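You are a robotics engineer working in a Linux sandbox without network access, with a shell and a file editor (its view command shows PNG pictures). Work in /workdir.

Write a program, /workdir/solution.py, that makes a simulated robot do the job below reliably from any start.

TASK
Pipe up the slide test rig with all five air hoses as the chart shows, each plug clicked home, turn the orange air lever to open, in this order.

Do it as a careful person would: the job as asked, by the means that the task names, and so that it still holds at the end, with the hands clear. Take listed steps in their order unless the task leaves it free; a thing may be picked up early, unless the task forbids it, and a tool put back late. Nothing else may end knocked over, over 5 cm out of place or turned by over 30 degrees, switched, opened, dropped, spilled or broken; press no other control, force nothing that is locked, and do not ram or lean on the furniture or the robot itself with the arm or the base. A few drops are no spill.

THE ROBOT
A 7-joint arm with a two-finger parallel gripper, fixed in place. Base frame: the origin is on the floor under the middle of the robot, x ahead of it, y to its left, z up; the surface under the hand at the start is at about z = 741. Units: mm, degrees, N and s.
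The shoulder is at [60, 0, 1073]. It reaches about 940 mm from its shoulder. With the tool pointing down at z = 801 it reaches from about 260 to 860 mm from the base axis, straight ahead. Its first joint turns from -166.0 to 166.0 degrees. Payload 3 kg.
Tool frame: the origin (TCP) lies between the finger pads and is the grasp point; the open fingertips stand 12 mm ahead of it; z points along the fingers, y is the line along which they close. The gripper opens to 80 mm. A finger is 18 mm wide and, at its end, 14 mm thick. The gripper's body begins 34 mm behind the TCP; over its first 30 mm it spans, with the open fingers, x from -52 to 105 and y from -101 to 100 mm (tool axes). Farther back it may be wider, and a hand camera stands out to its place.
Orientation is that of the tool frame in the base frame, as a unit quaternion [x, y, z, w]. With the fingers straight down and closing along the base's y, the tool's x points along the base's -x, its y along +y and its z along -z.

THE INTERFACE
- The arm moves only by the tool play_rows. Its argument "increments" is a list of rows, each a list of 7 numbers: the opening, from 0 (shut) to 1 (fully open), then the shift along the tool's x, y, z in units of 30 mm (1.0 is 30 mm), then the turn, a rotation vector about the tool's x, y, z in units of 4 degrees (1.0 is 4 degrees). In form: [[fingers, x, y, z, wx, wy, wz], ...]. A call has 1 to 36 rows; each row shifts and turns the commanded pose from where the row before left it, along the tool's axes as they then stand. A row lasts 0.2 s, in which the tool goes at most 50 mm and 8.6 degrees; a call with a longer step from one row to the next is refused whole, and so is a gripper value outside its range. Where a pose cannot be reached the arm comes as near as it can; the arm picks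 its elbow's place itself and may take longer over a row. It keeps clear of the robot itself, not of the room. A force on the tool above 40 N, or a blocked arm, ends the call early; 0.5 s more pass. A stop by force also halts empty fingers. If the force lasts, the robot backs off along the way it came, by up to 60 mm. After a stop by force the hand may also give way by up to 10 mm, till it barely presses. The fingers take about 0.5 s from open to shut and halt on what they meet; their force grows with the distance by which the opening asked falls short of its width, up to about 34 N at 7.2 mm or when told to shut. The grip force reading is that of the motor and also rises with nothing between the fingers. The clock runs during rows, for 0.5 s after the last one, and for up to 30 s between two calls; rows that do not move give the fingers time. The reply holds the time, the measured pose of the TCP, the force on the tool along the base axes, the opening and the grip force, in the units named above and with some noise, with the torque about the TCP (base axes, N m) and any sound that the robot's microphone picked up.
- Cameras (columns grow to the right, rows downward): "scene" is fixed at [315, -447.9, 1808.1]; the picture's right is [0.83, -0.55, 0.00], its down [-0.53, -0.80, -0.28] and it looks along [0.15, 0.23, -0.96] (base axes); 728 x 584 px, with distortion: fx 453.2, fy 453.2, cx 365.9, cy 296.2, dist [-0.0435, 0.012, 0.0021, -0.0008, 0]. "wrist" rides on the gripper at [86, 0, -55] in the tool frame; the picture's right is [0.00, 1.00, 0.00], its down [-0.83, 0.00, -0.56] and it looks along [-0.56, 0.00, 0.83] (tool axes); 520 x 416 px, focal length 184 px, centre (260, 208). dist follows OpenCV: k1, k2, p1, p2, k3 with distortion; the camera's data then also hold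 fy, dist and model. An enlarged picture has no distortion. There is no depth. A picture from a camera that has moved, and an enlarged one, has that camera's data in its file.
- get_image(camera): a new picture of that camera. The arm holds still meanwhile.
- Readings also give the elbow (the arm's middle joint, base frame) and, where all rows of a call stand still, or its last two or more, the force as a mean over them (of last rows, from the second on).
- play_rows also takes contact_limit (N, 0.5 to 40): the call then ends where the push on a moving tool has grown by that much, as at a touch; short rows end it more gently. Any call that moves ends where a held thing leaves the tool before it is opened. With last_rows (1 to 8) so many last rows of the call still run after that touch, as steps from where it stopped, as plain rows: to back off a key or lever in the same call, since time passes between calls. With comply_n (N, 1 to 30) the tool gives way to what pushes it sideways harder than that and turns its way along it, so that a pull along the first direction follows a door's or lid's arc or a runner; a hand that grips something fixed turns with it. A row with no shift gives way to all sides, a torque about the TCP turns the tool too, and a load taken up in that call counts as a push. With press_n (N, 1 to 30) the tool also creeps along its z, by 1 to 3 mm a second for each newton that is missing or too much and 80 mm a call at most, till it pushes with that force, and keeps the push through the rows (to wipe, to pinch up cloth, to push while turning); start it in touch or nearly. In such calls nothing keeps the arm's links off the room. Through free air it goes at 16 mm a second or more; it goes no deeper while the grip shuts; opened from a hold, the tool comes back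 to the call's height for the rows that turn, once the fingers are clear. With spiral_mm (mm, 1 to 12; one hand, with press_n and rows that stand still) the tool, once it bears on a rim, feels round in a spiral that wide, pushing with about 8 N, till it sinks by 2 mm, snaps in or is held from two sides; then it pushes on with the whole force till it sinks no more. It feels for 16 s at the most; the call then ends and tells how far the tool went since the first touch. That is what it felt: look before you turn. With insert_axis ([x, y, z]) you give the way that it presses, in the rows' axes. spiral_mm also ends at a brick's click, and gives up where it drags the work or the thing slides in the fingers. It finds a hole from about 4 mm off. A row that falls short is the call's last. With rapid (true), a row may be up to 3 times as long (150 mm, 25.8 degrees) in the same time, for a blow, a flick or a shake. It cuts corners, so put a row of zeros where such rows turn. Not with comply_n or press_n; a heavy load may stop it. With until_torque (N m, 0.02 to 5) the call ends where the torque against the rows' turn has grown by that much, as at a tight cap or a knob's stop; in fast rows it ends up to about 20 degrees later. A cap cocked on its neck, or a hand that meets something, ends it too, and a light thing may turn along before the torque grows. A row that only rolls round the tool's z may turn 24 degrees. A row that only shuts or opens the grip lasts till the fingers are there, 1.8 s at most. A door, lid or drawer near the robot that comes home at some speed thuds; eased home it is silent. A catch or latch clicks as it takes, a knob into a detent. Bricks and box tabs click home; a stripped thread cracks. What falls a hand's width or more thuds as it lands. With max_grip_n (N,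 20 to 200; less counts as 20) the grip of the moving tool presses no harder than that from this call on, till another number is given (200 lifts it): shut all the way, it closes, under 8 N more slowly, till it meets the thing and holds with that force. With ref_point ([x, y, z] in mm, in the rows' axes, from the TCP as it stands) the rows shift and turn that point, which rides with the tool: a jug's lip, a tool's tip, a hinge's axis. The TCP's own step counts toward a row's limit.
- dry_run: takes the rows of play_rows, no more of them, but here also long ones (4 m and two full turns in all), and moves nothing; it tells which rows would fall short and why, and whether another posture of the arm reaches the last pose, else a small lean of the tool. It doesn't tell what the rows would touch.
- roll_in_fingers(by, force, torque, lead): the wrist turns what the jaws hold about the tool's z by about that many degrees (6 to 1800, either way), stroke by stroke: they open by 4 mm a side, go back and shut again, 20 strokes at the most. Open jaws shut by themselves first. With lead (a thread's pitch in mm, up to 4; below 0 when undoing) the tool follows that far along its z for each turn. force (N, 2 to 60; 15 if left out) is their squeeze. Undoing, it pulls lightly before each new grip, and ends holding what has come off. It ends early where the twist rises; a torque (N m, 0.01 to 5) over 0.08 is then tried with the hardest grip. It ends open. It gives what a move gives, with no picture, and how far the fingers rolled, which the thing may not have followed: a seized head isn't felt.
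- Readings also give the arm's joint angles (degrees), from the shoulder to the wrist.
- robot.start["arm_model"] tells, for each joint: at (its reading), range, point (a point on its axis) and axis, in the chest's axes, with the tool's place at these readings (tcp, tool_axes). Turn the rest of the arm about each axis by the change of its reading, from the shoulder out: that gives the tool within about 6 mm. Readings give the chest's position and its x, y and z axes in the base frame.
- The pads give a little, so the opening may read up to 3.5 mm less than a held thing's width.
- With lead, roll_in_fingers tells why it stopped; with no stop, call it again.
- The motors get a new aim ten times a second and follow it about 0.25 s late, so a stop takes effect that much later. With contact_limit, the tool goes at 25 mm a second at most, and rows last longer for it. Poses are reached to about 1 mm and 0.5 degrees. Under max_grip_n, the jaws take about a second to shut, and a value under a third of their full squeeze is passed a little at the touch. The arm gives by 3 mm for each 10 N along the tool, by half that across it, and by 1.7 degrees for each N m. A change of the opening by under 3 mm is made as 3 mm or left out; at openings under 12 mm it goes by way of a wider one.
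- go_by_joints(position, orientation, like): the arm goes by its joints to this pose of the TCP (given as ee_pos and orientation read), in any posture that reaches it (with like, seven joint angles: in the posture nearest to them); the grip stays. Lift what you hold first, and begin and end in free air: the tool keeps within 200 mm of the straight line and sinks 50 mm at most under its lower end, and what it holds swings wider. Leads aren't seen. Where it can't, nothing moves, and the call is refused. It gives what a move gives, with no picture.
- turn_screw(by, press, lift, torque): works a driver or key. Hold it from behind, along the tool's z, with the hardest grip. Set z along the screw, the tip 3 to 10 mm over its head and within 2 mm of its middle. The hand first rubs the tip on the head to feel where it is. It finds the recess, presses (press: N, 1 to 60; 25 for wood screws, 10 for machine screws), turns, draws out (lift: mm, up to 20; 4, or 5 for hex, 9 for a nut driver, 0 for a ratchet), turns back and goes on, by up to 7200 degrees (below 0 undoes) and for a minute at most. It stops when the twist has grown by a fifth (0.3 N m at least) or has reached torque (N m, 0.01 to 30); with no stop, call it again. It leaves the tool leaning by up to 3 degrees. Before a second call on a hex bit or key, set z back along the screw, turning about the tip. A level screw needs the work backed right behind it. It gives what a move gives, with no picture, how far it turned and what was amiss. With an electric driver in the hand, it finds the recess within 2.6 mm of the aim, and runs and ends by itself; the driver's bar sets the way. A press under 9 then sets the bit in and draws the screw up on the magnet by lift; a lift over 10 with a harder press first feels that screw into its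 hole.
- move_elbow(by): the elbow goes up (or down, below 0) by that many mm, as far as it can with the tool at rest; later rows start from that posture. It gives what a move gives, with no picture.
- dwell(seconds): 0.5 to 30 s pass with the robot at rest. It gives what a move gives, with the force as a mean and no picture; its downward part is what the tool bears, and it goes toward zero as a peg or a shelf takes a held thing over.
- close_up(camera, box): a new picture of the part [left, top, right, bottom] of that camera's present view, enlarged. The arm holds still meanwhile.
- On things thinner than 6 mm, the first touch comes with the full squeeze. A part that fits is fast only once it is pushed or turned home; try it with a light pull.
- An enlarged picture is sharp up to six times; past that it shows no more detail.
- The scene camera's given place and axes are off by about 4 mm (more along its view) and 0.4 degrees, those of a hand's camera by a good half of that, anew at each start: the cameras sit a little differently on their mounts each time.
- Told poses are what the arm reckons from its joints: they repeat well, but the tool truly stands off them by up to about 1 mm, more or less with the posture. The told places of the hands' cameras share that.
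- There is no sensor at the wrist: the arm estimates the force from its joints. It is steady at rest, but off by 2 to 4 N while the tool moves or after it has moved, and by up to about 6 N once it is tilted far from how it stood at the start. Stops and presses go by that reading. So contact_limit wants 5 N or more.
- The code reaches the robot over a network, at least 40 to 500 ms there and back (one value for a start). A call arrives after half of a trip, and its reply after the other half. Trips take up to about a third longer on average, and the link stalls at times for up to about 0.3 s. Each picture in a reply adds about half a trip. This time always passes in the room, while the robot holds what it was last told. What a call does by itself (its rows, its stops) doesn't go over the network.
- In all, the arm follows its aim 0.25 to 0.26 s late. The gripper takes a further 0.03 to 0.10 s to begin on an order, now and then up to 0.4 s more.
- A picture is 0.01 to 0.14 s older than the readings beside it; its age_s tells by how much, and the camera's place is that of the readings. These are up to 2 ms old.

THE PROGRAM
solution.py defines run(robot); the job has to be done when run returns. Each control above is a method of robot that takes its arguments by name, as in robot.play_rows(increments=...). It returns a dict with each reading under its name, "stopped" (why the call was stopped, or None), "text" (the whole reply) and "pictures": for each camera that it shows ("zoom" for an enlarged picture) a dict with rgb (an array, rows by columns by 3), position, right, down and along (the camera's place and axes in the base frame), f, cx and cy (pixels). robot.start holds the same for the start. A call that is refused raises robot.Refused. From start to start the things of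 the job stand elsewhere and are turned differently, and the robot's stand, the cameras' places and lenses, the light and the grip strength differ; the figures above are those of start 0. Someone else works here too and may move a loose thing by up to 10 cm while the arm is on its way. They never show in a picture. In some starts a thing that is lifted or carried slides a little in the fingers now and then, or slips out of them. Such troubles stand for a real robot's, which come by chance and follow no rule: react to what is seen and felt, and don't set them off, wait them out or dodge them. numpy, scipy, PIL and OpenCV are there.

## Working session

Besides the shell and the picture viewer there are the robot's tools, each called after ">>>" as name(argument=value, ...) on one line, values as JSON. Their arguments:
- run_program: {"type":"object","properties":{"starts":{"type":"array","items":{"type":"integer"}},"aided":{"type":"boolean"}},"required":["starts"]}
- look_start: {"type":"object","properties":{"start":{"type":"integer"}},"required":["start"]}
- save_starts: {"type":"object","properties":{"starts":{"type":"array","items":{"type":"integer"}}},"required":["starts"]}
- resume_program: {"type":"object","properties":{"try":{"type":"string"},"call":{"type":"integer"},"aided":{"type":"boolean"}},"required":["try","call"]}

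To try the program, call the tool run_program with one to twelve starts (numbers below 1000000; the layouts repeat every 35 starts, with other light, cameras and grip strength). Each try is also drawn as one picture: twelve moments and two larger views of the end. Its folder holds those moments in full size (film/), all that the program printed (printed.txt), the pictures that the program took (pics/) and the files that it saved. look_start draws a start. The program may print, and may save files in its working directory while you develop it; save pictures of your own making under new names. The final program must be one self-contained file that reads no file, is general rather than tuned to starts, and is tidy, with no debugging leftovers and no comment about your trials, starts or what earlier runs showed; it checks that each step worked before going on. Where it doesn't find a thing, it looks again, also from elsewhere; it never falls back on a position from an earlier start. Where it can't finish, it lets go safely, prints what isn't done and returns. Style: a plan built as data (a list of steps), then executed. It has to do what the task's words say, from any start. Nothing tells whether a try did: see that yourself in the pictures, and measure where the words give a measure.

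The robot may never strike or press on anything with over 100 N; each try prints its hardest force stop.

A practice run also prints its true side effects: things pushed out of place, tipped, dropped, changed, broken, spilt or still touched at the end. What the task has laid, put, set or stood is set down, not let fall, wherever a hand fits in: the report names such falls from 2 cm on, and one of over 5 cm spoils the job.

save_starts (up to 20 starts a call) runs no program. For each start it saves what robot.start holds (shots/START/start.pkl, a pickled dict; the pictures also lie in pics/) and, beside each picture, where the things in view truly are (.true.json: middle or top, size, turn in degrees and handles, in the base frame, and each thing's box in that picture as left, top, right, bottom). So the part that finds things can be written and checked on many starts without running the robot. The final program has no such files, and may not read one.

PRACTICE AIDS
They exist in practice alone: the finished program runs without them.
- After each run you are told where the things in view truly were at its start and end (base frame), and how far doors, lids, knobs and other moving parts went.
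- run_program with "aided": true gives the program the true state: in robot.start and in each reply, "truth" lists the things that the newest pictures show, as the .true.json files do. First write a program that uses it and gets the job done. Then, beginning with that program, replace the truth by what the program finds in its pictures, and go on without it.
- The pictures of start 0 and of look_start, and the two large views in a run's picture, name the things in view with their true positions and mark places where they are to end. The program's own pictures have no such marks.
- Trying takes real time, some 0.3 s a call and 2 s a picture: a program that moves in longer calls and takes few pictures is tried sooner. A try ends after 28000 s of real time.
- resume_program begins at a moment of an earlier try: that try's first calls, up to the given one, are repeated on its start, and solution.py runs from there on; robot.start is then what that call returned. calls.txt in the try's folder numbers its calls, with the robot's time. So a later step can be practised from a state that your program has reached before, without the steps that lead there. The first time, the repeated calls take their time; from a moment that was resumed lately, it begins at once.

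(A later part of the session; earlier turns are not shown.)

>>> run_program(starts=[31,10,26,4,7,9,12,13,14,15,16,17], aided=true)

```text
start 31: the program ran to its end; ended at 311 s after 179 calls; force stops 0; side effects: ah blue1 hose is still touched; picture: runs/022_start31/film.png
truly, at the start (base frame, mm): red air hose middle [392.0, 322.0, 744.0]; red hose plug middle [506.0, 185.0, 748.0], turned -133.0 degrees; red hose plug middle [536.0, 217.0, 748.0], turned -133.0 degrees; yellow air hose middle [400.0, 521.0, 744.0]; yellow hose plug middle [392.0, 384.0, 748.0], turned -174.0 degrees; yellow hose plug middle [436.0, 388.0, 748.0], turned -174.0 degrees; blue air hose middle [502.0, 457.0, 745.0]; blue hose plug middle [521.0, 355.0, 748.0], turned -158.0 degrees; blue hose plug middle [562.0, 372.0, 748.0], turned -158.0 degrees; yellow air hose middle [685.0, 181.0, 745.0]; yellow hose plug middle [626.0, 306.0, 748.0], turned 22.0 degrees; yellow hose plug middle [668.0, 317.0, 748.0], turned 16.0 degrees; blue air hose middle [691.0, 102.0, 745.0]; blue hose plug middle [603.0, 162.0, 748.0], turned 44.0 degrees; blue hose plug middle [625.0, 169.0, 749.0], turned 63.0 degrees; orange air lever middle [483.0, 629.0, 836.0], turned to 0.0 degrees (shut 0.0, open 90.0)
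truly, at the end (base frame, mm): red air hose middle [392.0, 321.0, 744.0]; red hose plug middle [506.0, 185.0, 748.0], turned -133.0 degrees; red hose plug middle [536.0, 217.0, 748.0], turned -133.0 degrees; yellow air hose middle [484.0, 407.0, 757.0]; yellow hose plug middle [652.0, 404.0, 782.0], turned -44.0 degrees; yellow hose plug middle [500.0, 556.0, 782.0], turned -45.0 degrees; blue air hose middle [502.0, 457.0, 745.0]; blue hose plug middle [521.0, 355.0, 748.0], turned -157.0 degrees; blue hose plug middle [562.0, 372.0, 748.0], turned -158.0 degrees; yellow air hose middle [732.0, 213.0, 760.0]; yellow hose plug middle [701.0, 355.0, 782.0], turned -45.0 degrees; yellow hose plug middle [853.0, 203.0, 782.0], turned -45.0 degrees; blue air hose middle [719.0, 235.0, 768.0]; blue hose plug middle [726.0, 330.0, 783.0], turned -44.0 degrees; blue hose plug middle [797.0, 259.0, 782.0], turned -46.0 degrees; orange air lever middle [483.0, 629.0, 836.0], turned to 0.0 degrees (shut 0.0, open 90.0)
truly, parts that move: orange air lever turns from 0 (shut) to 90 (open) degrees: 0 at the start, 0 to 0 on the way, 0 at the end
PAIRS [('blue', '?', '?'), ('blue', 'B2', 'SHUT B'), ('red', '?', '?'), ('yellow', 'A4', 'OPEN A'), ('yellow', 'B4', 'OPEN B')] [311s c179] !! Traceback (most recent call last):
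  File "solution.py", line 1508, in run
    _run(_Rec(robot))
    ~~~~^^^^^^^^^^^^^
  File "solution | surveys 10 tugs 1 setbacks 0 pops 0 lay 2 hang 0 stray 0

start 10: the program ran to its end; ended at 162 s after 95 calls; force stops 0; side effects: ah blue2 hose is still touched; picture: runs/022_start10/film.png
truly, at the start (base frame, mm): red air hose middle [364.0, -172.0, 744.0]; red hose plug middle [390.0, -348.0, 748.0], turned -164.0 degrees; red hose plug middle [433.0, -336.0, 748.0], turned -164.0 degrees; yellow air hose middle [422.0, -34.0, 744.0]; yellow hose plug middle [450.0, -169.0, 748.0], turned -159.0 degrees; yellow hose plug middle [491.0, -153.0, 748.0], turned -159.0 degrees; blue air hose middle [572.0, 79.0, 744.0]; blue hose plug middle [516.0, 1.0, 748.0], turned 142.0 degrees; blue hose plug middle [550.0, -26.0, 748.0], turned 142.0 degrees; yellow air hose middle [455.0, -364.0, 747.0]; yellow hose plug middle [475.0, -244.0, 748.0], turned 7.0 degrees; yellow hose plug middle [518.0, -239.0, 748.0], turned 7.0 degrees; blue air hose middle [576.0, -406.0, 744.0]; blue hose plug middle [525.0, -325.0, 748.0], turned 33.0 degrees; blue hose plug middle [561.0, -302.0, 748.0], turned 33.0 degrees; orange air lever middle [636.0, 104.0, 836.0], turned to 0.0 degrees (shut 0.0, open 90.0)
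truly, at the end (base frame, mm): red air hose middle [365.0, -172.0, 745.0]; red hose plug middle [390.0, -348.0, 749.0], turned -163.0 degrees; yellow air hose middle [481.0, -64.0, 758.0]; yellow hose plug middle [596.0, -175.0, 783.0], turned -89.0 degrees; yellow hose plug middle [596.0, 40.0, 783.0], turned -90.0 degrees; blue air hose middle [572.0, 79.0, 744.0]; blue hose plug middle [516.0, 1.0, 748.0], turned 142.0 degrees; blue hose plug middle [550.0, -26.0, 748.0], turned 142.0 degrees; yellow air hose middle [489.0, -356.0, 761.0]; yellow hose plug middle [597.0, -245.0, 782.0], turned -90.0 degrees; yellow hose plug middle [597.0, -460.0, 782.0], turned -90.0 degrees; blue air hose middle [577.0, -406.0, 744.0]; blue hose plug middle [503.0, -348.0, 749.0], turned 65.0 degrees; blue hose plug middle [561.0, -302.0, 748.0], turned 33.0 degrees; orange air lever middle [636.0, 104.0, 836.0], turned to 0.0 degrees (shut 0.0, open 90.0); hose chart middle [872.0, -252.0, 873.0], turned -96.0 degrees
truly, parts that move: orange air lever turns from 0 (shut) to 90 (open) degrees: 0 at the start, 0 to 0 on the way, 0 at the end
PAIRS [('blue', '?', '?'), ('blue', '?', '?'), ('red', '?', '?'), ('yellow', 'A4', 'OPEN A'), ('yellow', 'B4', 'OPEN B')] [162s c95] !! Traceback (most recent call last):
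  File "solution.py", line 1508, in run
    _run(_Rec(robot))
    ~~~~^^^^^^^^^^^^^
  File "solution. | surveys 5 tugs 1 setbacks 0 pops 0 lay 0 hang 0 stray 0

start 26: the program ran to its end; ended at 118 s after 76 calls; force stops 0; side effects: ah yellow1 hose is still touched; picture: runs/022_start26/film.png
truly, at the start (base frame, mm): red air hose middle [449.0, 122.0, 669.0]; red hose plug middle [573.0, 74.0, 748.0], turned -95.0 degrees; red hose plug middle [581.0, 117.0, 749.0], turned -91.0 degrees; yellow air hose middle [440.0, 521.0, 745.0]; yellow hose plug middle [462.0, 385.0, 748.0], turned -160.0 degrees; yellow hose plug middle [502.0, 399.0, 748.0], turned -162.0 degrees; blue air hose middle [403.0, 543.0, 746.0]; blue hose plug middle [467.0, 459.0, 749.0], turned -135.0 degrees; blue hose plug middle [493.0, 498.0, 749.0], turned -137.0 degrees; yellow air hose middle [657.0, 228.0, 744.0]; yellow hose plug middle [554.0, 319.0, 748.0], turned 39.0 degrees; yellow hose plug middle [588.0, 347.0, 748.0], turned 39.0 degrees; blue air hose middle [802.0, 205.0, 744.0]; blue hose plug middle [707.0, 229.0, 748.0], turned 73.0 degrees; blue hose plug middle [720.0, 271.0, 748.0], turned 73.0 degrees; orange air lever middle [483.0, 629.0, 836.0], turned to 0.0 degrees (shut 0.0, open 90.0)
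truly, at the end (base frame, mm): red air hose middle [449.0, 122.0, 669.0]; red hose plug middle [573.0, 74.0, 748.0], turned -95.0 degrees; red hose plug middle [581.0, 117.0, 749.0], turned -91.0 degrees; yellow air hose middle [496.0, 451.0, 752.0]; yellow hose plug middle [652.0, 404.0, 782.0], turned -45.0 degrees; yellow hose plug middle [498.0, 400.0, 749.0], turned -155.0 degrees; blue air hose middle [400.0, 537.0, 746.0]; blue hose plug middle [463.0, 454.0, 749.0], turned -131.0 degrees; blue hose plug middle [500.0, 500.0, 749.0], turned -123.0 degrees; yellow air hose middle [725.0, 190.0, 772.0]; yellow hose plug middle [701.0, 355.0, 782.0], turned -46.0 degrees; yellow hose plug middle [853.0, 203.0, 783.0], turned -44.0 degrees; blue air hose middle [802.0, 205.0, 744.0]; blue hose plug middle [707.0, 229.0, 748.0], turned 73.0 degrees; blue hose plug middle [720.0, 271.0, 748.0], turned 73.0 degrees; orange air lever middle [483.0, 629.0, 836.0], turned to 0.0 degrees (shut 0.0, open 90.0)
truly, parts that move: orange air lever turns from 0 (shut) to 90 (open) degrees: 0 at the start, 0 to 0 on the way, 0 at the end
PAIRS [('blue', '?', '?'), ('blue', '?', '?'), ('red', '?', '?'), ('yellow', '?', 'A4'), ('yellow', 'B4', 'OPEN B')] [118s c76] !! Traceback (most recent call last):
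  File "solution.py", line 1508, in run
    _run(_Rec(robot))
    ~~~~^^^^^^^^^^^^^
  File "solution. | surveys 4 tugs 1 setbacks 0 pops 0 lay 0 hang 0 stray 0

start 4: the program ran to its end; ended at 33 s after 22 calls; force stops 0; side effects: ah yellow2 hose is still touched; picture: runs/022_start4/film.png
truly, at the start (base frame, mm): red air hose middle [385.0, 340.0, 744.0]; red hose plug middle [481.0, 190.0, 748.0], turned -140.0 degrees; red hose plug middle [515.0, 218.0, 748.0], turned -140.0 degrees; yellow air hose middle [245.0, 461.0, 745.0]; yellow hose plug middle [327.0, 351.0, 748.0], turned -134.0 degrees; yellow hose plug middle [357.0, 382.0, 748.0], turned -134.0 degrees; blue air hose middle [415.0, 428.0, 745.0]; blue hose plug middle [499.0, 368.0, 748.0], turned -114.0 degrees; blue hose plug middle [516.0, 408.0, 748.0], turned -114.0 degrees; yellow air hose middle [643.0, 220.0, 745.0]; yellow hose plug middle [549.0, 317.0, 748.0], turned 36.0 degrees; yellow hose plug middle [584.0, 342.0, 748.0], turned 36.0 degrees; blue air hose middle [723.0, 105.0, 744.0]; blue hose plug middle [647.0, 175.0, 748.0], turned 35.0 degrees; blue hose plug middle [682.0, 200.0, 748.0], turned 35.0 degrees; orange air lever middle [447.0, 594.0, 836.0], turned to 0.0 degrees (shut 0.0, open 90.0)
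truly, at the end (base frame, mm): red air hose middle [385.0, 340.0, 744.0]; red hose plug middle [481.0, 190.0, 748.0], turned -140.0 degrees; red hose plug middle [515.0, 218.0, 748.0], turned -140.0 degrees; yellow air hose middle [245.0, 461.0, 745.0]; yellow hose plug middle [327.0, 351.0, 748.0], turned -134.0 degrees; yellow hose plug middle [357.0, 382.0, 748.0], turned -134.0 degrees; blue air hose middle [415.0, 428.0, 745.0]; blue hose plug middle [516.0, 408.0, 748.0], turned -114.0 degrees; yellow air hose middle [645.0, 228.0, 746.0]; yellow hose plug middle [549.0, 317.0, 749.0], turned 35.0 degrees; yellow hose plug middle [570.0, 319.0, 749.0], turned 55.0 degrees; blue air hose middle [723.0, 105.0, 744.0]; blue hose plug middle [647.0, 175.0, 748.0], turned 35.0 degrees; blue hose plug middle [682.0, 200.0, 748.0], turned 35.0 degrees; orange air lever middle [447.0, 594.0, 836.0], turned to 0.0 degrees (shut 0.0, open 90.0); hose chart middle [776.0, 575.0, 873.0], turned -50.0 degrees
truly, parts that move: orange air lever turns from 0 (shut) to 90 (open) degrees: 0 at the start, 0 to 0 on the way, 0 at the end
PAIRS [('blue', '?', '?'), ('blue', '?', '?'), ('red', '?', '?'), ('yellow', '?', '?'), ('yellow', '?', '?')] [33s c22] !! Traceback (most recent call last):
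  File "solution.py", line 1508, in run
    _run(_Rec(robot))
    ~~~~^^^^^^^^^^^^^
  File "solution.p | surveys 1 tugs 1 setbacks 0 pops 0 lay 0 hang 0 stray 0

start 7: the program ran to its end; ended at 151 s after 95 calls; force stops 0; side effects: ah blue2 hose is still touched; picture: runs/022_start7/film.png
truly, at the start (base frame, mm): red air hose middle [277.0, 298.0, 744.0]; red hose plug middle [419.0, 191.0, 748.0], turned -119.0 degrees; red hose plug middle [440.0, 229.0, 748.0], turned -120.0 degrees; yellow air hose middle [253.0, 513.0, 744.0]; yellow hose plug middle [312.0, 389.0, 748.0], turned -145.0 degrees; yellow hose plug middle [348.0, 413.0, 748.0], turned -145.0 degrees; blue air hose middle [237.0, 592.0, 746.0]; blue hose plug middle [323.0, 529.0, 748.0], turned -123.0 degrees; blue hose plug middle [334.0, 570.0, 748.0], turned -112.0 degrees; yellow air hose middle [582.0, 206.0, 744.0]; yellow hose plug middle [467.0, 283.0, 748.0], turned 47.0 degrees; yellow hose plug middle [497.0, 315.0, 748.0], turned 47.0 degrees; blue air hose middle [664.0, 257.0, 744.0]; blue hose plug middle [564.0, 278.0, 748.0], turned 66.0 degrees; blue hose plug middle [581.0, 319.0, 748.0], turned 66.0 degrees; orange air lever middle [377.0, 664.0, 836.0], turned to 0.0 degrees (shut 0.0, open 90.0)
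truly, at the end (base frame, mm): red air hose middle [277.0, 298.0, 744.0]; red hose plug middle [419.0, 191.0, 748.0], turned -119.0 degrees; red hose plug middle [440.0, 229.0, 748.0], turned -120.0 degrees; yellow air hose middle [374.0, 442.0, 757.0]; yellow hose plug middle [546.0, 439.0, 783.0], turned -43.0 degrees; yellow hose plug middle [394.0, 592.0, 782.0], turned -45.0 degrees; blue air hose middle [236.0, 587.0, 745.0]; blue hose plug middle [326.0, 529.0, 749.0], turned -104.0 degrees; blue hose plug middle [335.0, 571.0, 749.0], turned -118.0 degrees; yellow air hose middle [616.0, 239.0, 759.0]; yellow hose plug middle [595.0, 390.0, 782.0], turned -45.0 degrees; yellow hose plug middle [747.0, 238.0, 782.0], turned -46.0 degrees; blue air hose middle [665.0, 264.0, 744.0]; blue hose plug middle [563.0, 277.0, 748.0], turned 68.0 degrees; blue hose plug middle [576.0, 293.0, 749.0], turned 93.0 degrees; orange air lever middle [377.0, 664.0, 836.0], turned to 0.0 degrees (shut 0.0, open 90.0)
truly, parts that move: orange air lever turns from 0 (shut) to 90 (open) degrees: 0 at the start, 0 to 0 on the way, 0 at the end
PAIRS [('blue', '?', '?'), ('blue', '?', '?'), ('red', '?', '?'), ('yellow', 'A4', 'OPEN A'), ('yellow', 'B4', 'OPEN B')] [151s c95] !! Traceback (most recent call last):
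  File "solution.py", line 1508, in run
    _run(_Rec(robot))
    ~~~~^^^^^^^^^^^^^
  File "solution. | surveys 5 tugs 1 setbacks 0 pops 0 lay 0 hang 0 stray 0

start 9: the program ran to its end; ended at 33 s after 23 calls; force stops 0; side effects: ah yellow2 hose is still touched; picture: runs/022_start9/film.png
truly, at the start (base frame, mm): red air hose middle [142.0, -354.0, 744.0]; red hose plug middle [-2.0, -458.0, 748.0], turned 133.0 degrees; red hose plug middle [28.0, -490.0, 748.0], turned 133.0 degrees; yellow air hose middle [445.0, -276.0, 746.0]; yellow hose plug middle [335.0, -353.0, 748.0], turned 133.0 degrees; yellow hose plug middle [365.0, -385.0, 748.0], turned 133.0 degrees; blue air hose middle [441.0, -176.0, 745.0]; blue hose plug middle [408.0, -274.0, 748.0], turned 173.0 degrees; blue hose plug middle [451.0, -279.0, 748.0], turned 173.0 degrees; yellow air hose middle [190.0, -573.0, 744.0]; yellow hose plug middle [248.0, -448.0, 748.0], turned -34.0 degrees; yellow hose plug middle [285.0, -473.0, 748.0], turned -34.0 degrees; blue air hose middle [107.0, -541.0, 745.0]; blue hose plug middle [167.0, -458.0, 748.0], turned -49.0 degrees; blue hose plug middle [197.0, -491.0, 748.0], turned -49.0 degrees; orange air lever middle [558.0, -341.0, 836.0], turned to 0.0 degrees (shut 0.0, open 90.0)
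truly, at the end (base frame, mm): red air hose middle [142.0, -354.0, 744.0]; red hose plug middle [-2.0, -458.0, 748.0], turned 133.0 degrees; red hose plug middle [28.0, -490.0, 748.0], turned 133.0 degrees; yellow air hose middle [193.0, -573.0, 744.0]; yellow hose plug middle [242.0, -444.0, 749.0], turned -32.0 degrees; yellow hose plug middle [257.0, -465.0, 749.0], turned 3.0 degrees; blue air hose middle [107.0, -541.0, 745.0]; blue hose plug middle [167.0, -458.0, 748.0], turned -49.0 degrees; blue hose plug middle [197.0, -491.0, 748.0], turned -49.0 degrees; orange air lever middle [558.0, -341.0, 836.0], turned to 0.0 degrees (shut 0.0, open 90.0); hose chart middle [541.0, -655.0, 873.0], turned -133.0 degrees
truly, parts that move: orange air lever turns from 0 (shut) to 90 (open) degrees: 0 at the start, 0 to 0 on the way, 0 at the end
PAIRS [('blue', '?', '?'), ('blue', '?', '?'), ('red', '?', '?'), ('yellow', '?', '?'), ('yellow', '?', '?')] [33s c23] !! Traceback (most recent call last):
  File "solution.py", line 1508, in run
    _run(_Rec(robot))
    ~~~~^^^^^^^^^^^^^
  File "solution.p | surveys 1 tugs 1 setbacks 0 pops 0 lay 0 hang 0 stray 0

start 12: the program ran to its end; ended at 38 s after 22 calls; force stops 0; side effects: ah yellow2 hose is still touched; picture: runs/022_start12/film.png
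truly, at the start (base frame, mm): red air hose middle [408.0, 43.0, 714.0]; red hose plug middle [564.0, -13.0, 748.0], turned -100.0 degrees; red hose plug middle [574.0, 30.0, 748.0], turned -101.0 degrees; yellow air hose middle [270.0, 376.0, 744.0]; yellow hose plug middle [354.0, 267.0, 748.0], turned -133.0 degrees; yellow hose plug middle [384.0, 298.0, 748.0], turned -133.0 degrees; blue air hose middle [362.0, 473.0, 744.0]; blue hose plug middle [391.0, 374.0, 748.0], turned -152.0 degrees; blue hose plug middle [430.0, 394.0, 748.0], turned -152.0 degrees; yellow air hose middle [611.0, 153.0, 745.0]; yellow hose plug middle [555.0, 236.0, 748.0], turned 75.0 degrees; yellow hose plug middle [566.0, 278.0, 748.0], turned 75.0 degrees; blue air hose middle [706.0, 71.0, 745.0]; blue hose plug middle [625.0, 135.0, 748.0], turned 39.0 degrees; blue hose plug middle [659.0, 162.0, 748.0], turned 39.0 degrees; orange air lever middle [412.0, 558.0, 836.0], turned to 0.0 degrees (shut 0.0, open 90.0)
truly, at the end (base frame, mm): red air hose middle [408.0, 43.0, 714.0]; red hose plug middle [564.0, -13.0, 748.0], turned -100.0 degrees; red hose plug middle [574.0, 30.0, 748.0], turned -101.0 degrees; yellow air hose middle [270.0, 376.0, 744.0]; yellow hose plug middle [354.0, 267.0, 748.0], turned -133.0 degrees; yellow hose plug middle [384.0, 298.0, 748.0], turned -133.0 degrees; blue air hose middle [362.0, 473.0, 744.0]; blue hose plug middle [391.0, 374.0, 748.0], turned -152.0 degrees; blue hose plug middle [430.0, 394.0, 748.0], turned -152.0 degrees; yellow air hose middle [612.0, 153.0, 745.0]; yellow hose plug middle [555.0, 236.0, 748.0], turned 76.0 degrees; yellow hose plug middle [566.0, 277.0, 748.0], turned 71.0 degrees; blue air hose middle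 [706.0, 70.0, 745.0]; blue hose plug middle [628.0, 136.0, 748.0], turned 37.0 degrees; blue hose plug middle [659.0, 162.0, 748.0], turned 39.0 degrees; orange air lever middle [412.0, 558.0, 836.0], turned to 0.0 degrees (shut 0.0, open 90.0)
truly, parts that move: orange air lever turns from 0 (shut) to 90 (open) degrees: 0 at the start, 0 to 0 on the way, 0 at the end
PAIRS [('blue', '?', '?'), ('blue', '?', '?'), ('red', '?', '?'), ('yellow', '?', '?'), ('yellow', '?', '?')] [38s c22] !! Traceback (most recent call last):
  File "solution.py", line 1508, in run
    _run(_Rec(robot))
    ~~~~^^^^^^^^^^^^^
  File "solution.p | surveys 1 tugs 1 setbacks 0 pops 0 lay 0 hang 0 stray 0

start 13: the program ran to its end; ended at 89 s after 59 calls; force stops 0; side effects: ah yellow1 hose is still touched; picture: runs/022_start13/film.png
truly, at the start (base frame, mm): red air hose middle [350.0, 225.0, 743.0]; red hose plug middle [481.0, 105.0, 748.0], turned -125.0 degrees; red hose plug middle [506.0, 140.0, 748.0], turned -125.0 degrees; yellow air hose middle [346.0, 470.0, 744.0]; yellow hose plug middle [435.0, 439.0, 748.0], turned -156.0 degrees; yellow hose plug middle [475.0, 456.0, 748.0], turned -156.0 degrees; blue air hose middle [321.0, 558.0, 744.0]; blue hose plug middle [378.0, 472.0, 749.0], turned -134.0 degrees; blue hose plug middle [409.0, 503.0, 748.0], turned -135.0 degrees; yellow air hose middle [606.0, 189.0, 744.0]; yellow hose plug middle [485.0, 255.0, 748.0], turned 53.0 degrees; yellow hose plug middle [512.0, 290.0, 748.0], turned 52.0 degrees; blue air hose middle [721.0, 149.0, 745.0]; blue hose plug middle [645.0, 218.0, 748.0], turned 41.0 degrees; blue hose plug middle [680.0, 243.0, 748.0], turned 34.0 degrees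; orange air lever middle [377.0, 664.0, 836.0], turned to 0.0 degrees (shut 0.0, open 90.0)
truly, at the end (base frame, mm): red air hose middle [350.0, 225.0, 743.0]; red hose plug middle [481.0, 105.0, 748.0], turned -125.0 degrees; red hose plug middle [506.0, 140.0, 748.0], turned -125.0 degrees; yellow air hose middle [346.0, 470.0, 745.0]; yellow hose plug middle [435.0, 439.0, 748.0], turned -156.0 degrees; yellow hose plug middle [475.0, 456.0, 748.0], turned -157.0 degrees; blue air hose middle [321.0, 558.0, 744.0]; blue hose plug middle [378.0, 472.0, 749.0], turned -134.0 degrees; blue hose plug middle [409.0, 503.0, 748.0], turned -135.0 degrees; yellow air hose middle [610.0, 237.0, 757.0]; yellow hose plug middle [595.0, 390.0, 782.0], turned -45.0 degrees; yellow hose plug middle [747.0, 238.0, 782.0], turned -45.0 degrees; blue air hose middle [721.0, 149.0, 745.0]; blue hose plug middle [645.0, 218.0, 748.0], turned 41.0 degrees; blue hose plug middle [680.0, 243.0, 748.0], turned 34.0 degrees; orange air lever middle [377.0, 664.0, 836.0], turned to 0.0 degrees (shut 0.0, open 90.0)
truly, parts that move: orange air lever turns from 0 (shut) to 90 (open) degrees: 0 at the start, 0 to 0 on the way, 0 at the end
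PAIRS [('blue', '?', '?'), ('blue', '?', '?'), ('red', '?', '?'), ('yellow', '?', '?'), ('yellow', 'B4', 'OPEN B')] [88s c59] !! Traceback (most recent call last):
  File "solution.py", line 1508, in run
    _run(_Rec(robot))
    ~~~~^^^^^^^^^^^^^
  File "solution.p | surveys 3 tugs 1 setbacks 0 pops 0 lay 0 hang 0 stray 0

start 14: the program ran to its end; ended at 355 s after 223 calls; force stops 0; side effects: none; picture: runs/022_start14/film.png
truly, at the start (base frame, mm): red air hose middle [377.0, 193.0, 744.0]; red hose plug middle [452.0, 53.0, 748.0], turned -173.0 degrees; red hose plug middle [496.0, 58.0, 748.0], turned -173.0 degrees; yellow air hose middle [415.0, 326.0, 744.0]; yellow hose plug middle [515.0, 230.0, 748.0], turned -125.0 degrees; yellow hose plug middle [540.0, 266.0, 748.0], turned -125.0 degrees; blue air hose middle [277.0, 460.0, 745.0]; blue hose plug middle [374.0, 425.0, 748.0], turned -98.0 degrees; blue hose plug middle [380.0, 468.0, 748.0], turned -98.0 degrees; yellow air hose middle [612.0, 63.0, 745.0]; yellow hose plug middle [495.0, 140.0, 748.0], turned 41.0 degrees; yellow hose plug middle [528.0, 168.0, 748.0], turned 41.0 degrees; blue air hose middle [662.0, -21.0, 745.0]; blue hose plug middle [583.0, 45.0, 748.0], turned 38.0 degrees; blue hose plug middle [617.0, 72.0, 748.0], turned 38.0 degrees; orange air lever middle [447.0, 523.0, 836.0], turned to 0.0 degrees (shut 0.0, open 90.0)
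truly, at the end (base frame, mm): red air hose middle [420.0, 297.0, 755.0]; red hose plug middle [641.0, 273.0, 783.0], turned -44.0 degrees; red hose plug middle [394.0, 521.0, 782.0], turned -45.0 degrees; yellow air hose middle [463.0, 310.0, 756.0]; yellow hose plug middle [616.0, 298.0, 782.0], turned -45.0 degrees; yellow hose plug middle [464.0, 450.0, 782.0], turned -45.0 degrees; blue air hose middle [475.0, 317.0, 768.0]; blue hose plug middle [592.0, 323.0, 782.0], turned -45.0 degrees; blue hose plug middle [521.0, 394.0, 782.0], turned -45.0 degrees; yellow air hose middle [679.0, 99.0, 761.0]; yellow hose plug middle [666.0, 249.0, 783.0], turned -46.0 degrees; yellow hose plug middle [818.0, 97.0, 782.0], turned -45.0 degrees; blue air hose middle [670.0, 112.0, 764.0]; blue hose plug middle [691.0, 224.0, 782.0], turned -45.0 degrees; blue hose plug middle [761.0, 153.0, 782.0], turned -45.0 degrees; orange air lever middle [396.0, 523.0, 836.0], turned to 90.0 degrees (shut 0.0, open 90.0)
truly, parts that move: orange air lever turns from 0 (shut) to 90 (open) degrees: 0 at the start, 0 to 90 on the way, 90 at the end
PAIRS OK [355s c223] !! done | surveys 12 tugs 0 setbacks 0 pops 0 lay 1 hang 0 stray 0

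start 15: the program ran to its end; ended at 86 s after 59 calls; force stops 0; side effects: ah yellow1 hose is still touched; picture: runs/022_start15/film.png
truly, at the start (base frame, mm): red air hose middle [446.0, 185.0, 744.0]; red hose plug middle [528.0, 27.0, 748.0], turned -145.0 degrees; red hose plug middle [564.0, 52.0, 748.0], turned -145.0 degrees; yellow air hose middle [368.0, 391.0, 744.0]; yellow hose plug middle [446.0, 319.0, 748.0], turned -164.0 degrees; yellow hose plug middle [489.0, 331.0, 748.0], turned -164.0 degrees; blue air hose middle [326.0, 505.0, 745.0]; blue hose plug middle [375.0, 414.0, 748.0], turned -140.0 degrees; blue hose plug middle [408.0, 442.0, 748.0], turned -140.0 degrees; yellow air hose middle [617.0, 68.0, 744.0]; yellow hose plug middle [527.0, 176.0, 748.0], turned 13.0 degrees; yellow hose plug middle [570.0, 186.0, 748.0], turned 13.0 degrees; blue air hose middle [719.0, 100.0, 745.0]; blue hose plug middle [629.0, 150.0, 748.0], turned 49.0 degrees; blue hose plug middle [658.0, 183.0, 748.0], turned 49.0 degrees; orange air lever middle [412.0, 558.0, 836.0], turned to 0.0 degrees (shut 0.0, open 90.0)
truly, at the end (base frame, mm): red air hose middle [446.0, 185.0, 744.0]; red hose plug middle [528.0, 27.0, 748.0], turned -145.0 degrees; red hose plug middle [564.0, 52.0, 748.0], turned -145.0 degrees; yellow air hose middle [369.0, 390.0, 744.0]; yellow hose plug middle [447.0, 319.0, 748.0], turned -165.0 degrees; yellow hose plug middle [489.0, 337.0, 749.0], turned -168.0 degrees; blue air hose middle [326.0, 505.0, 745.0]; blue hose plug middle [375.0, 414.0, 748.0], turned -140.0 degrees; blue hose plug middle [408.0, 442.0, 748.0], turned -140.0 degrees; yellow air hose middle [641.0,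 118.0, 757.0]; yellow hose plug middle [630.0, 284.0, 782.0], turned -45.0 degrees; yellow hose plug middle [783.0, 132.0, 782.0], turned -45.0 degrees; blue air hose middle [719.0, 100.0, 745.0]; blue hose plug middle [629.0, 150.0, 748.0], turned 49.0 degrees; blue hose plug middle [658.0, 183.0, 748.0], turned 49.0 degrees; orange air lever middle [412.0, 558.0, 836.0], turned to 0.0 degrees (shut 0.0, open 90.0)
truly, parts that move: orange air lever turns from 0 (shut) to 90 (open) degrees: 0 at the start, 0 to 0 on the way, 0 at the end
PAIRS [('blue', '?', '?'), ('blue', '?', '?'), ('red', '?', '?'), ('yellow', '?', '?'), ('yellow', 'B4', 'OPEN B')] [86s c59] !! Traceback (most recent call last):
  File "solution.py", line 1508, in run
    _run(_Rec(robot))
    ~~~~^^^^^^^^^^^^^
  File "solution.p | surveys 3 tugs 1 setbacks 0 pops 0 lay 0 hang 0 stray 0

start 16: the program ran to its end; ended at 88 s after 59 calls; force stops 0; side effects: ah yellow1 hose is still touched; picture: runs/022_start16/film.png
truly, at the start (base frame, mm): red air hose middle [357.0, 223.0, 744.0]; red hose plug middle [496.0, 111.0, 748.0], turned -122.0 degrees; red hose plug middle [519.0, 149.0, 748.0], turned -122.0 degrees; yellow air hose middle [502.0, 342.0, 744.0]; yellow hose plug middle [535.0, 208.0, 748.0], turned -157.0 degrees; yellow hose plug middle [576.0, 225.0, 748.0], turned -157.0 degrees; blue air hose middle [355.0, 320.0, 745.0]; blue hose plug middle [446.0, 270.0, 748.0], turned -106.0 degrees; blue hose plug middle [459.0, 312.0, 748.0], turned -106.0 degrees; yellow air hose middle [678.0, 53.0, 744.0]; yellow hose plug middle [576.0, 145.0, 748.0], turned 39.0 degrees; yellow hose plug middle [610.0, 173.0, 748.0], turned 39.0 degrees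; blue air hose middle [773.0, 10.0, 745.0]; blue hose plug middle [703.0, 86.0, 748.0], turned 30.0 degrees; blue hose plug middle [741.0, 108.0, 748.0], turned 30.0 degrees; orange air lever middle [447.0, 523.0, 836.0], turned to 0.0 degrees (shut 0.0, open 90.0)
truly, at the end (base frame, mm): red air hose middle [357.0, 223.0, 744.0]; yellow air hose middle [507.0, 342.0, 744.0]; yellow hose plug middle [533.0, 207.0, 749.0], turned -161.0 degrees; yellow hose plug middle [547.0, 222.0, 749.0], turned 178.0 degrees; blue air hose middle [355.0, 320.0, 745.0]; blue hose plug middle [446.0, 270.0, 748.0], turned -106.0 degrees; blue hose plug middle [459.0, 312.0, 748.0], turned -106.0 degrees; yellow air hose middle [675.0, 94.0, 760.0]; yellow hose plug middle [666.0, 249.0, 783.0], turned -44.0 degrees; yellow hose plug middle [818.0, 97.0, 782.0], turned -44.0 degrees; blue air hose middle [773.0, 10.0, 745.0]; blue hose plug middle [703.0, 86.0, 748.0], turned 30.0 degrees; blue hose plug middle [741.0, 108.0, 748.0], turned 30.0 degrees; orange air lever middle [447.0, 523.0, 836.0], turned to 0.0 degrees (shut 0.0, open 90.0); hose chart middle [727.0, 537.0, 873.0], turned -50.0 degrees
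truly, parts that move: orange air lever turns from 0 (shut) to 90 (open) degrees: 0 at the start, 0 to 0 on the way, 0 at the end
PAIRS [('blue', '?', '?'), ('blue', '?', '?'), ('red', '?', '?'), ('yellow', '?', '?'), ('yellow', 'B4', 'OPEN B')] [88s c59] !! Traceback (most recent call last):
  File "solution.py", line 1508, in run
    _run(_Rec(robot))
    ~~~~^^^^^^^^^^^^^
  File "solution.p | surveys 3 tugs 1 setbacks 0 pops 0 lay 0 hang 0 stray 0

start 17: the program ran to its end; ended at 170 s after 94 calls; force stops 0; side effects: ah blue2 hose is still touched; picture: runs/022_start17/film.png
truly, at the start (base frame, mm): red air hose middle [422.0, 284.0, 744.0]; red hose plug middle [505.0, 139.0, 748.0], turned -162.0 degrees; red hose plug middle [547.0, 153.0, 748.0], turned -162.0 degrees; yellow air hose middle [324.0, 545.0, 744.0]; yellow hose plug middle [443.0, 474.0, 748.0], turned -112.0 degrees; yellow hose plug middle [459.0, 515.0, 748.0], turned -112.0 degrees; blue air hose middle [281.0, 622.0, 745.0]; blue hose plug middle [372.0, 572.0, 748.0], turned -106.0 degrees; blue hose plug middle [384.0, 614.0, 748.0], turned -106.0 degrees; yellow air hose middle [628.0, 244.0, 744.0]; yellow hose plug middle [503.0, 303.0, 748.0], turned 56.0 degrees; yellow hose plug middle [528.0, 339.0, 748.0], turned 56.0 degrees; blue air hose middle [678.0, 310.0, 744.0]; blue hose plug middle [591.0, 365.0, 748.0], turned 46.0 degrees; blue hose plug middle [621.0, 396.0, 746.0], turned 46.0 degrees; orange air lever middle [412.0, 700.0, 836.0], turned to 0.0 degrees (shut 0.0, open 90.0)
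truly, at the end (base frame, mm): red air hose middle [422.0, 284.0, 744.0]; red hose plug middle [505.0, 139.0, 748.0], turned -162.0 degrees; red hose plug middle [547.0, 153.0, 748.0], turned -162.0 degrees; yellow air hose middle [410.0, 473.0, 756.0]; yellow hose plug middle [429.0, 627.0, 782.0], turned -45.0 degrees; blue air hose middle [281.0, 622.0, 745.0]; blue hose plug middle [372.0, 572.0, 748.0], turned -106.0 degrees; blue hose plug middle [384.0, 614.0, 748.0], turned -106.0 degrees; yellow air hose middle [661.0, 277.0, 758.0]; yellow hose plug middle [631.0, 425.0, 782.0], turned -45.0 degrees; yellow hose plug middle [783.0, 273.0, 782.0], turned -45.0 degrees; blue air hose middle [686.0, 320.0, 744.0]; blue hose plug middle [585.0, 346.0, 749.0], turned 44.0 degrees; blue hose plug middle [622.0, 400.0, 746.0], turned 55.0 degrees; orange air lever middle [412.0, 700.0, 836.0], turned to 0.0 degrees (shut 0.0, open 90.0); hose chart middle [744.0, 678.0, 873.0], turned -38.0 degrees
truly, parts that move: orange air lever turns from 0 (shut) to 90 (open) degrees: 0 at the start, 0 to 0 on the way, 0 at the end
PAIRS [('blue', '?', '?'), ('blue', '?', '?'), ('red', '?', '?'), ('yellow', 'A4', 'OPEN A'), ('yellow', 'B4', 'OPEN B')] [170s c94] !! Traceback (most recent call last):
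  File "solution.py", line 1508, in run
    _run(_Rec(robot))
    ~~~~^^^^^^^^^^^^^
  File "solution. | surveys 5 tugs 1 setbacks 0 pops 0 lay 0 hang 0 stray 0
```

```bash
cd /workdir; tail -n 20 runs/022_start4/log.txt; cat src/z_dev.py; cat tmp/mk.sh
```

```text
    ~~~~~~~~~~~~~~~~~~~~~~~^^^^^^^^^^
  File "solution.py", line 1355, in connect
    self.advance(colour, ports, attempt)
    ~~~~~~~~~~~~^^^^^^^^^^^^^^^^^^^^^^^^
  File "solution.py", line 1345, in advance
    return self.tug(hose, stuck)
           ~~~~~~~~^^^^^^^^^^^^^
  File "solution.py", line 1457, in f
    r = g(self, *a, **k)
  File "solution.py", line 1144, in tug
    self.take([option for option in hose_grasps(scene, hose.colour, path, node)
    ~~~~~~~~~^^^^^^^^^^^^^^^^^^^^^^^^^^^^^^^^^^^^^^^^^^^^^^^^^^^^^^^^^^^^^^^^^^
               if abs(option.pose[3] - grasp.pose[3]) < 60 and option.cost < grasp.cost + 4], feel=3.0)
               ^^^^^^^^^^^^^^^^^^^^^^^^^^^^^^^^^^^^^^^^^^^^^^^^^^^^^^^^^^^^^^^^^^^^^^^^^^^^^^^^^^^^^^^^
  File "solution.py", line 1458, in f
    if after: after(self, r, *a, **k)
              ~~~~~^^^^^^^^^^^^^^^^^^
TypeError: <lambda>() got an unexpected keyword argument 'feel'

[33s c22] END real 23 cpu 6


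# ===== development only =====
import pickle as _pickle, time as _time, functools as _ft, traceback as _tb
np.set_printoptions(precision=1, suppress=True, linewidth=220)
_LOG = []
_ST = {'t': 0.0, 'n': 0, 'truth': None}
_TXT = []
_print = print
def _say(*a):
    _TXT.append(' '.join(map(str, (f"[{_ST['t']:.0f}s c{len(_LOG)}]", *a))))
    if _ST.get('echo'): _print(_TXT[-1])
def print(*a): _say('!!', *a)
class _Rec:
    def __init__(s, r): s._r = r; s.start = r.start; s.Refused = r.Refused
    def __getattr__(s, name):
        def f(**kw):
            rep = getattr(s._r, name)(**kw)
            _ST['t'] = rep.get('time', _ST['t']); _ST['n'] += len(rep.get('pictures') or {})
            if rep.get('truth'): _ST['truth'] = rep['truth']
            c = dict(rep); c['pictures'] = {k: {**p, 'rgb': None} for k, p in (rep.get('pictures') or {}).items()}
            _LOG.append((name, kw, c))
            heard = [l for l in rep['text'].splitlines() if l.startswith('heard')]
            if rep['stopped'] or (heard and heard != ['heard: snap']): _say('   ', name, str(rep['stopped'])[:70], heard, 'F', rep.get('contact_force'))
            return rep
        return f
def _wrap(cls, name, before=None, after=None):
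    g = getattr(cls, name)
    @_ft.wraps(g)
    def f(self, *a, **k):
        if before: before(self, *a, **k)
        r = g(self, *a, **k)
        if after: after(self, r, *a, **k)
        return r
    setattr(cls, name, f)
def _flat(view, low, high):
    P = at_height(mesh(np.arange(low[0], high[0]), np.arange(low[1], high[1])), HOSE_Z)
    return cv2.remap(view.picture['rgb'], view.project(P).astype('f4'), None, cv2.INTER_LINEAR)
_SV = []
def _after_survey(self, r, *a):
    sc = self.scene; _ST['fitter'] = self; _ST['survey_truth'] = _ST['truth']
    im = _flat(sc.sheet.view, TABLE_LOW, (25, TABLE_HIGH[1]))
    for c, es in sc.ends.items():
        for e in es:
            p = sc.sheet.view.cast(np.array([e.point(22), e.point(36)]), HOSE_Z)
            sc.sheet.draw(im, p, 2, (0, 255, 255) if e.port else (255, 0, 255))
    _SV.append([im, f"{len(_SV)} c{len(_LOG)}"])
    _say(f'survey {len(_SV)-1}', ' '.join(f"{c[0]}:" + ','.join(f"{e.port}({e.pose[0]:.0f})" if e.port else f"({e.pose[0]:.0f} {e.pose[1]:.0f} {e.pose[3]:.0f})" for e in es) for c, es in sc.ends.items()))
_wrap(Fitter, 'survey', after=_after_survey)
def _after_pick(self, h, *a):
    self.scene.sheet.draw(_SV[-1][0], h.path, 1, (255, 255, 255))
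    for p in h.path[h.covered]: self.scene.sheet.draw(_SV[-1][0], p + 5 * unit(np.arange(0, 361, 45)), 1, (255, 0, 255))
    if not h.whole: _say('hose not whole', [e.seen for e in h.ends])
_wrap(Fitter, 'pick_hose', after=_after_pick)
def _b_plug(self, hose, end, grasp, port, *a):
    _say('PLUG', hose.colour, port, end.pose[[0, 1, 3]], f'cost {grasp.cost:.1f}', grasp.pose, grasp.flipped)
    _SV[-1][1] += ' plug ' + port
    self.scene.sheet.draw(_SV[-1][0], end.pose[:2] + 26 * unit(np.arange(0, 361, 20)), 1, (255, 255, 255))
_wrap(Fitter, 'plug_in', before=_b_plug)
_wrap(Fitter, 'tug', before=lambda self, h, *a: _say('TUG', h.colour, [e.pose[[0, 1, 3]] for e in a[0]]))
def _b_down(self, pose, *a, **k):
    _say('  set down', pose); _SV[-1][1] += ' down'
    self.scene.sheet.draw(_SV[-1][0], np.array([self.arm.pose[:2], pose[:2]]), 2, (255, 128, 255))
_wrap(Fitter, 'set_down', before=_b_down)
_wrap(Fitter, 'take', after=lambda self, g, o: _say(f'  took cost {g.cost:.1f}', g.pose, f'open {g.opening:.0f} dz {self.arm.pose[2]-g.pose[2]:.1f} w', self.arm.width, 'j', np.array(self.arm.reading['joint angles']).round()))
_wrap(Fitter, 'sight', after=lambda self, r, c, port, e: _say('  sight', r[0].plug(self.arm.pose) - np.r_[self.arm.pose[:4], 0], f'tilt {self.arm.pose[4]:.0f}', 'bore', r[1][1:] - [PORTS[port], PORT_Z], 'w', self.arm.width))
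def _after_move(self, r, *poses, **k):
    if k.get('pace') in (2.5, (10, 2.5)): _ST.setdefault('push', []).append(f"{poses[-1][0]-_ST['home'][0]:.0f}:" + str(np.r_[(self.pose - _ST['home'])[[0, 2]], self.force[[0, 2]]]))
_wrap(Arm, 'move', after=_after_move)
_wrap(Fitter, 'push', before=lambda self, h: _ST.update(home=h, push=[]), after=lambda self, r, h: _say('  push', r, *_ST['push']))
_wrap(Fitter, 'measure_ports', after=lambda self, r: _say('frame', self.arm.frame.origin, round(self.arm.frame.yaw, 2), 'mount', self.arm.mount))
_wrap(Fitter, 'lay_ready', before=lambda self, *a: _say('  LAY READY'))
_wrap(Fitter, 'unplug', before=lambda self, h, e: _say('UNPLUG', e.port))
_wrap(Fitter, 'stray_end', after=lambda self, r, *a: r and _say('STRAY', r[1].port))
_wrap(Fitter, 'reseat', before=lambda self, p: _say('RESEAT', p))
_wrap(Fitter, 'lever_angle', after=lambda self, r: _say('lever', r))
_wrap(Arm, 'can_follow', after=lambda self, r, *p: r or _say('  dry run fails', p[-1]))
_wrap(Arm, 'swing', before=lambda self, p: _say('  swing', self.reading['joint angles']))
_run = run
def run(robot):
    t0 = _time.time()
    try:
        _run(_Rec(robot))
    except Exception:
        print(_tb.format_exc()[-1500:])
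    _say('END real', round(_time.time() - t0), 'cpu', round(_time.process_time()))
    verdict = ''
    if _ST['truth'] and _ST.get('fitter'):
        fr = _ST['fitter'].arm.frame; got = []
        things = _ST.get('survey_truth') or []
        plugs = [x for x in things if 'plug' in x['name']]
        for x in plugs:
            p = fr.from_base(x['centre']); port = min(PORTS, key=lambda k: abs(PORTS[k] - p[1]))
            got.append((x['name'].split()[0], port if abs(PORTS[port] - p[1]) < 4 and p[0] > -15.5 and p[2] > 775 else '?'))
        pairs = sorted((a[0], *sorted((a[1], b[1]))) for a, b in zip(got[::2], got[1::2]))
        verdict = 'PAIRS OK' if pairs == sorted((c, *sorted(ps)) for c, *ps in CHART) else f'PAIRS {pairs}'
    _print(verdict, _TXT[-2][:150].replace('All five hoses are plugged in and the air lever is open.', 'done'), '| surveys', len(_SV), 'tugs', sum('TUG' in l for l in _TXT), 'setbacks', sum('!!' in l for l in _TXT) - 1, 'pops', sum('pop' in l for l in _TXT), 'lay', sum('LAY' in l for l in _TXT), 'hang', sum('hangs' in l for l in _TXT), 'stray', sum('STRAY' in l for l in _TXT))
    if type(robot).__name__ == 'Replay': return
    open('log.txt', 'w').write('\n'.join(_TXT) + '\n')
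    _pickle.dump(({k: v for k, v in robot.start.items() if k != 'pictures'}, _LOG), open('log.pkl', 'wb'))
    ims = []
    for im, label in _SV:
        im = cv2.resize(im[::-1, ::-1], None, fx=0.62, fy=0.62, interpolation=cv2.INTER_AREA)
        cv2.putText(im, label, (5, im.shape[0] - 6), 0, 0.55, (0, 0, 255), 2); ims.append(im)
    if ims:
        ims += [ims[0] * 0] * (-len(ims) % 3)
        cv2.imwrite('surveys.png', np.vstack([np.hstack(ims[k:k + 3]) for k in range(0, len(ims), 3)])[:, :, ::-1])
#!/bin/bash
cd /workdir
if [ "$1" = clean ]; then cat src/[a-y]_*.py > solution.py; else cat src/[a-z]_*.py > solution.py; fi
python3 -c "import ast;ast.parse(open('solution.py').read())" && wc -l solution.py
```

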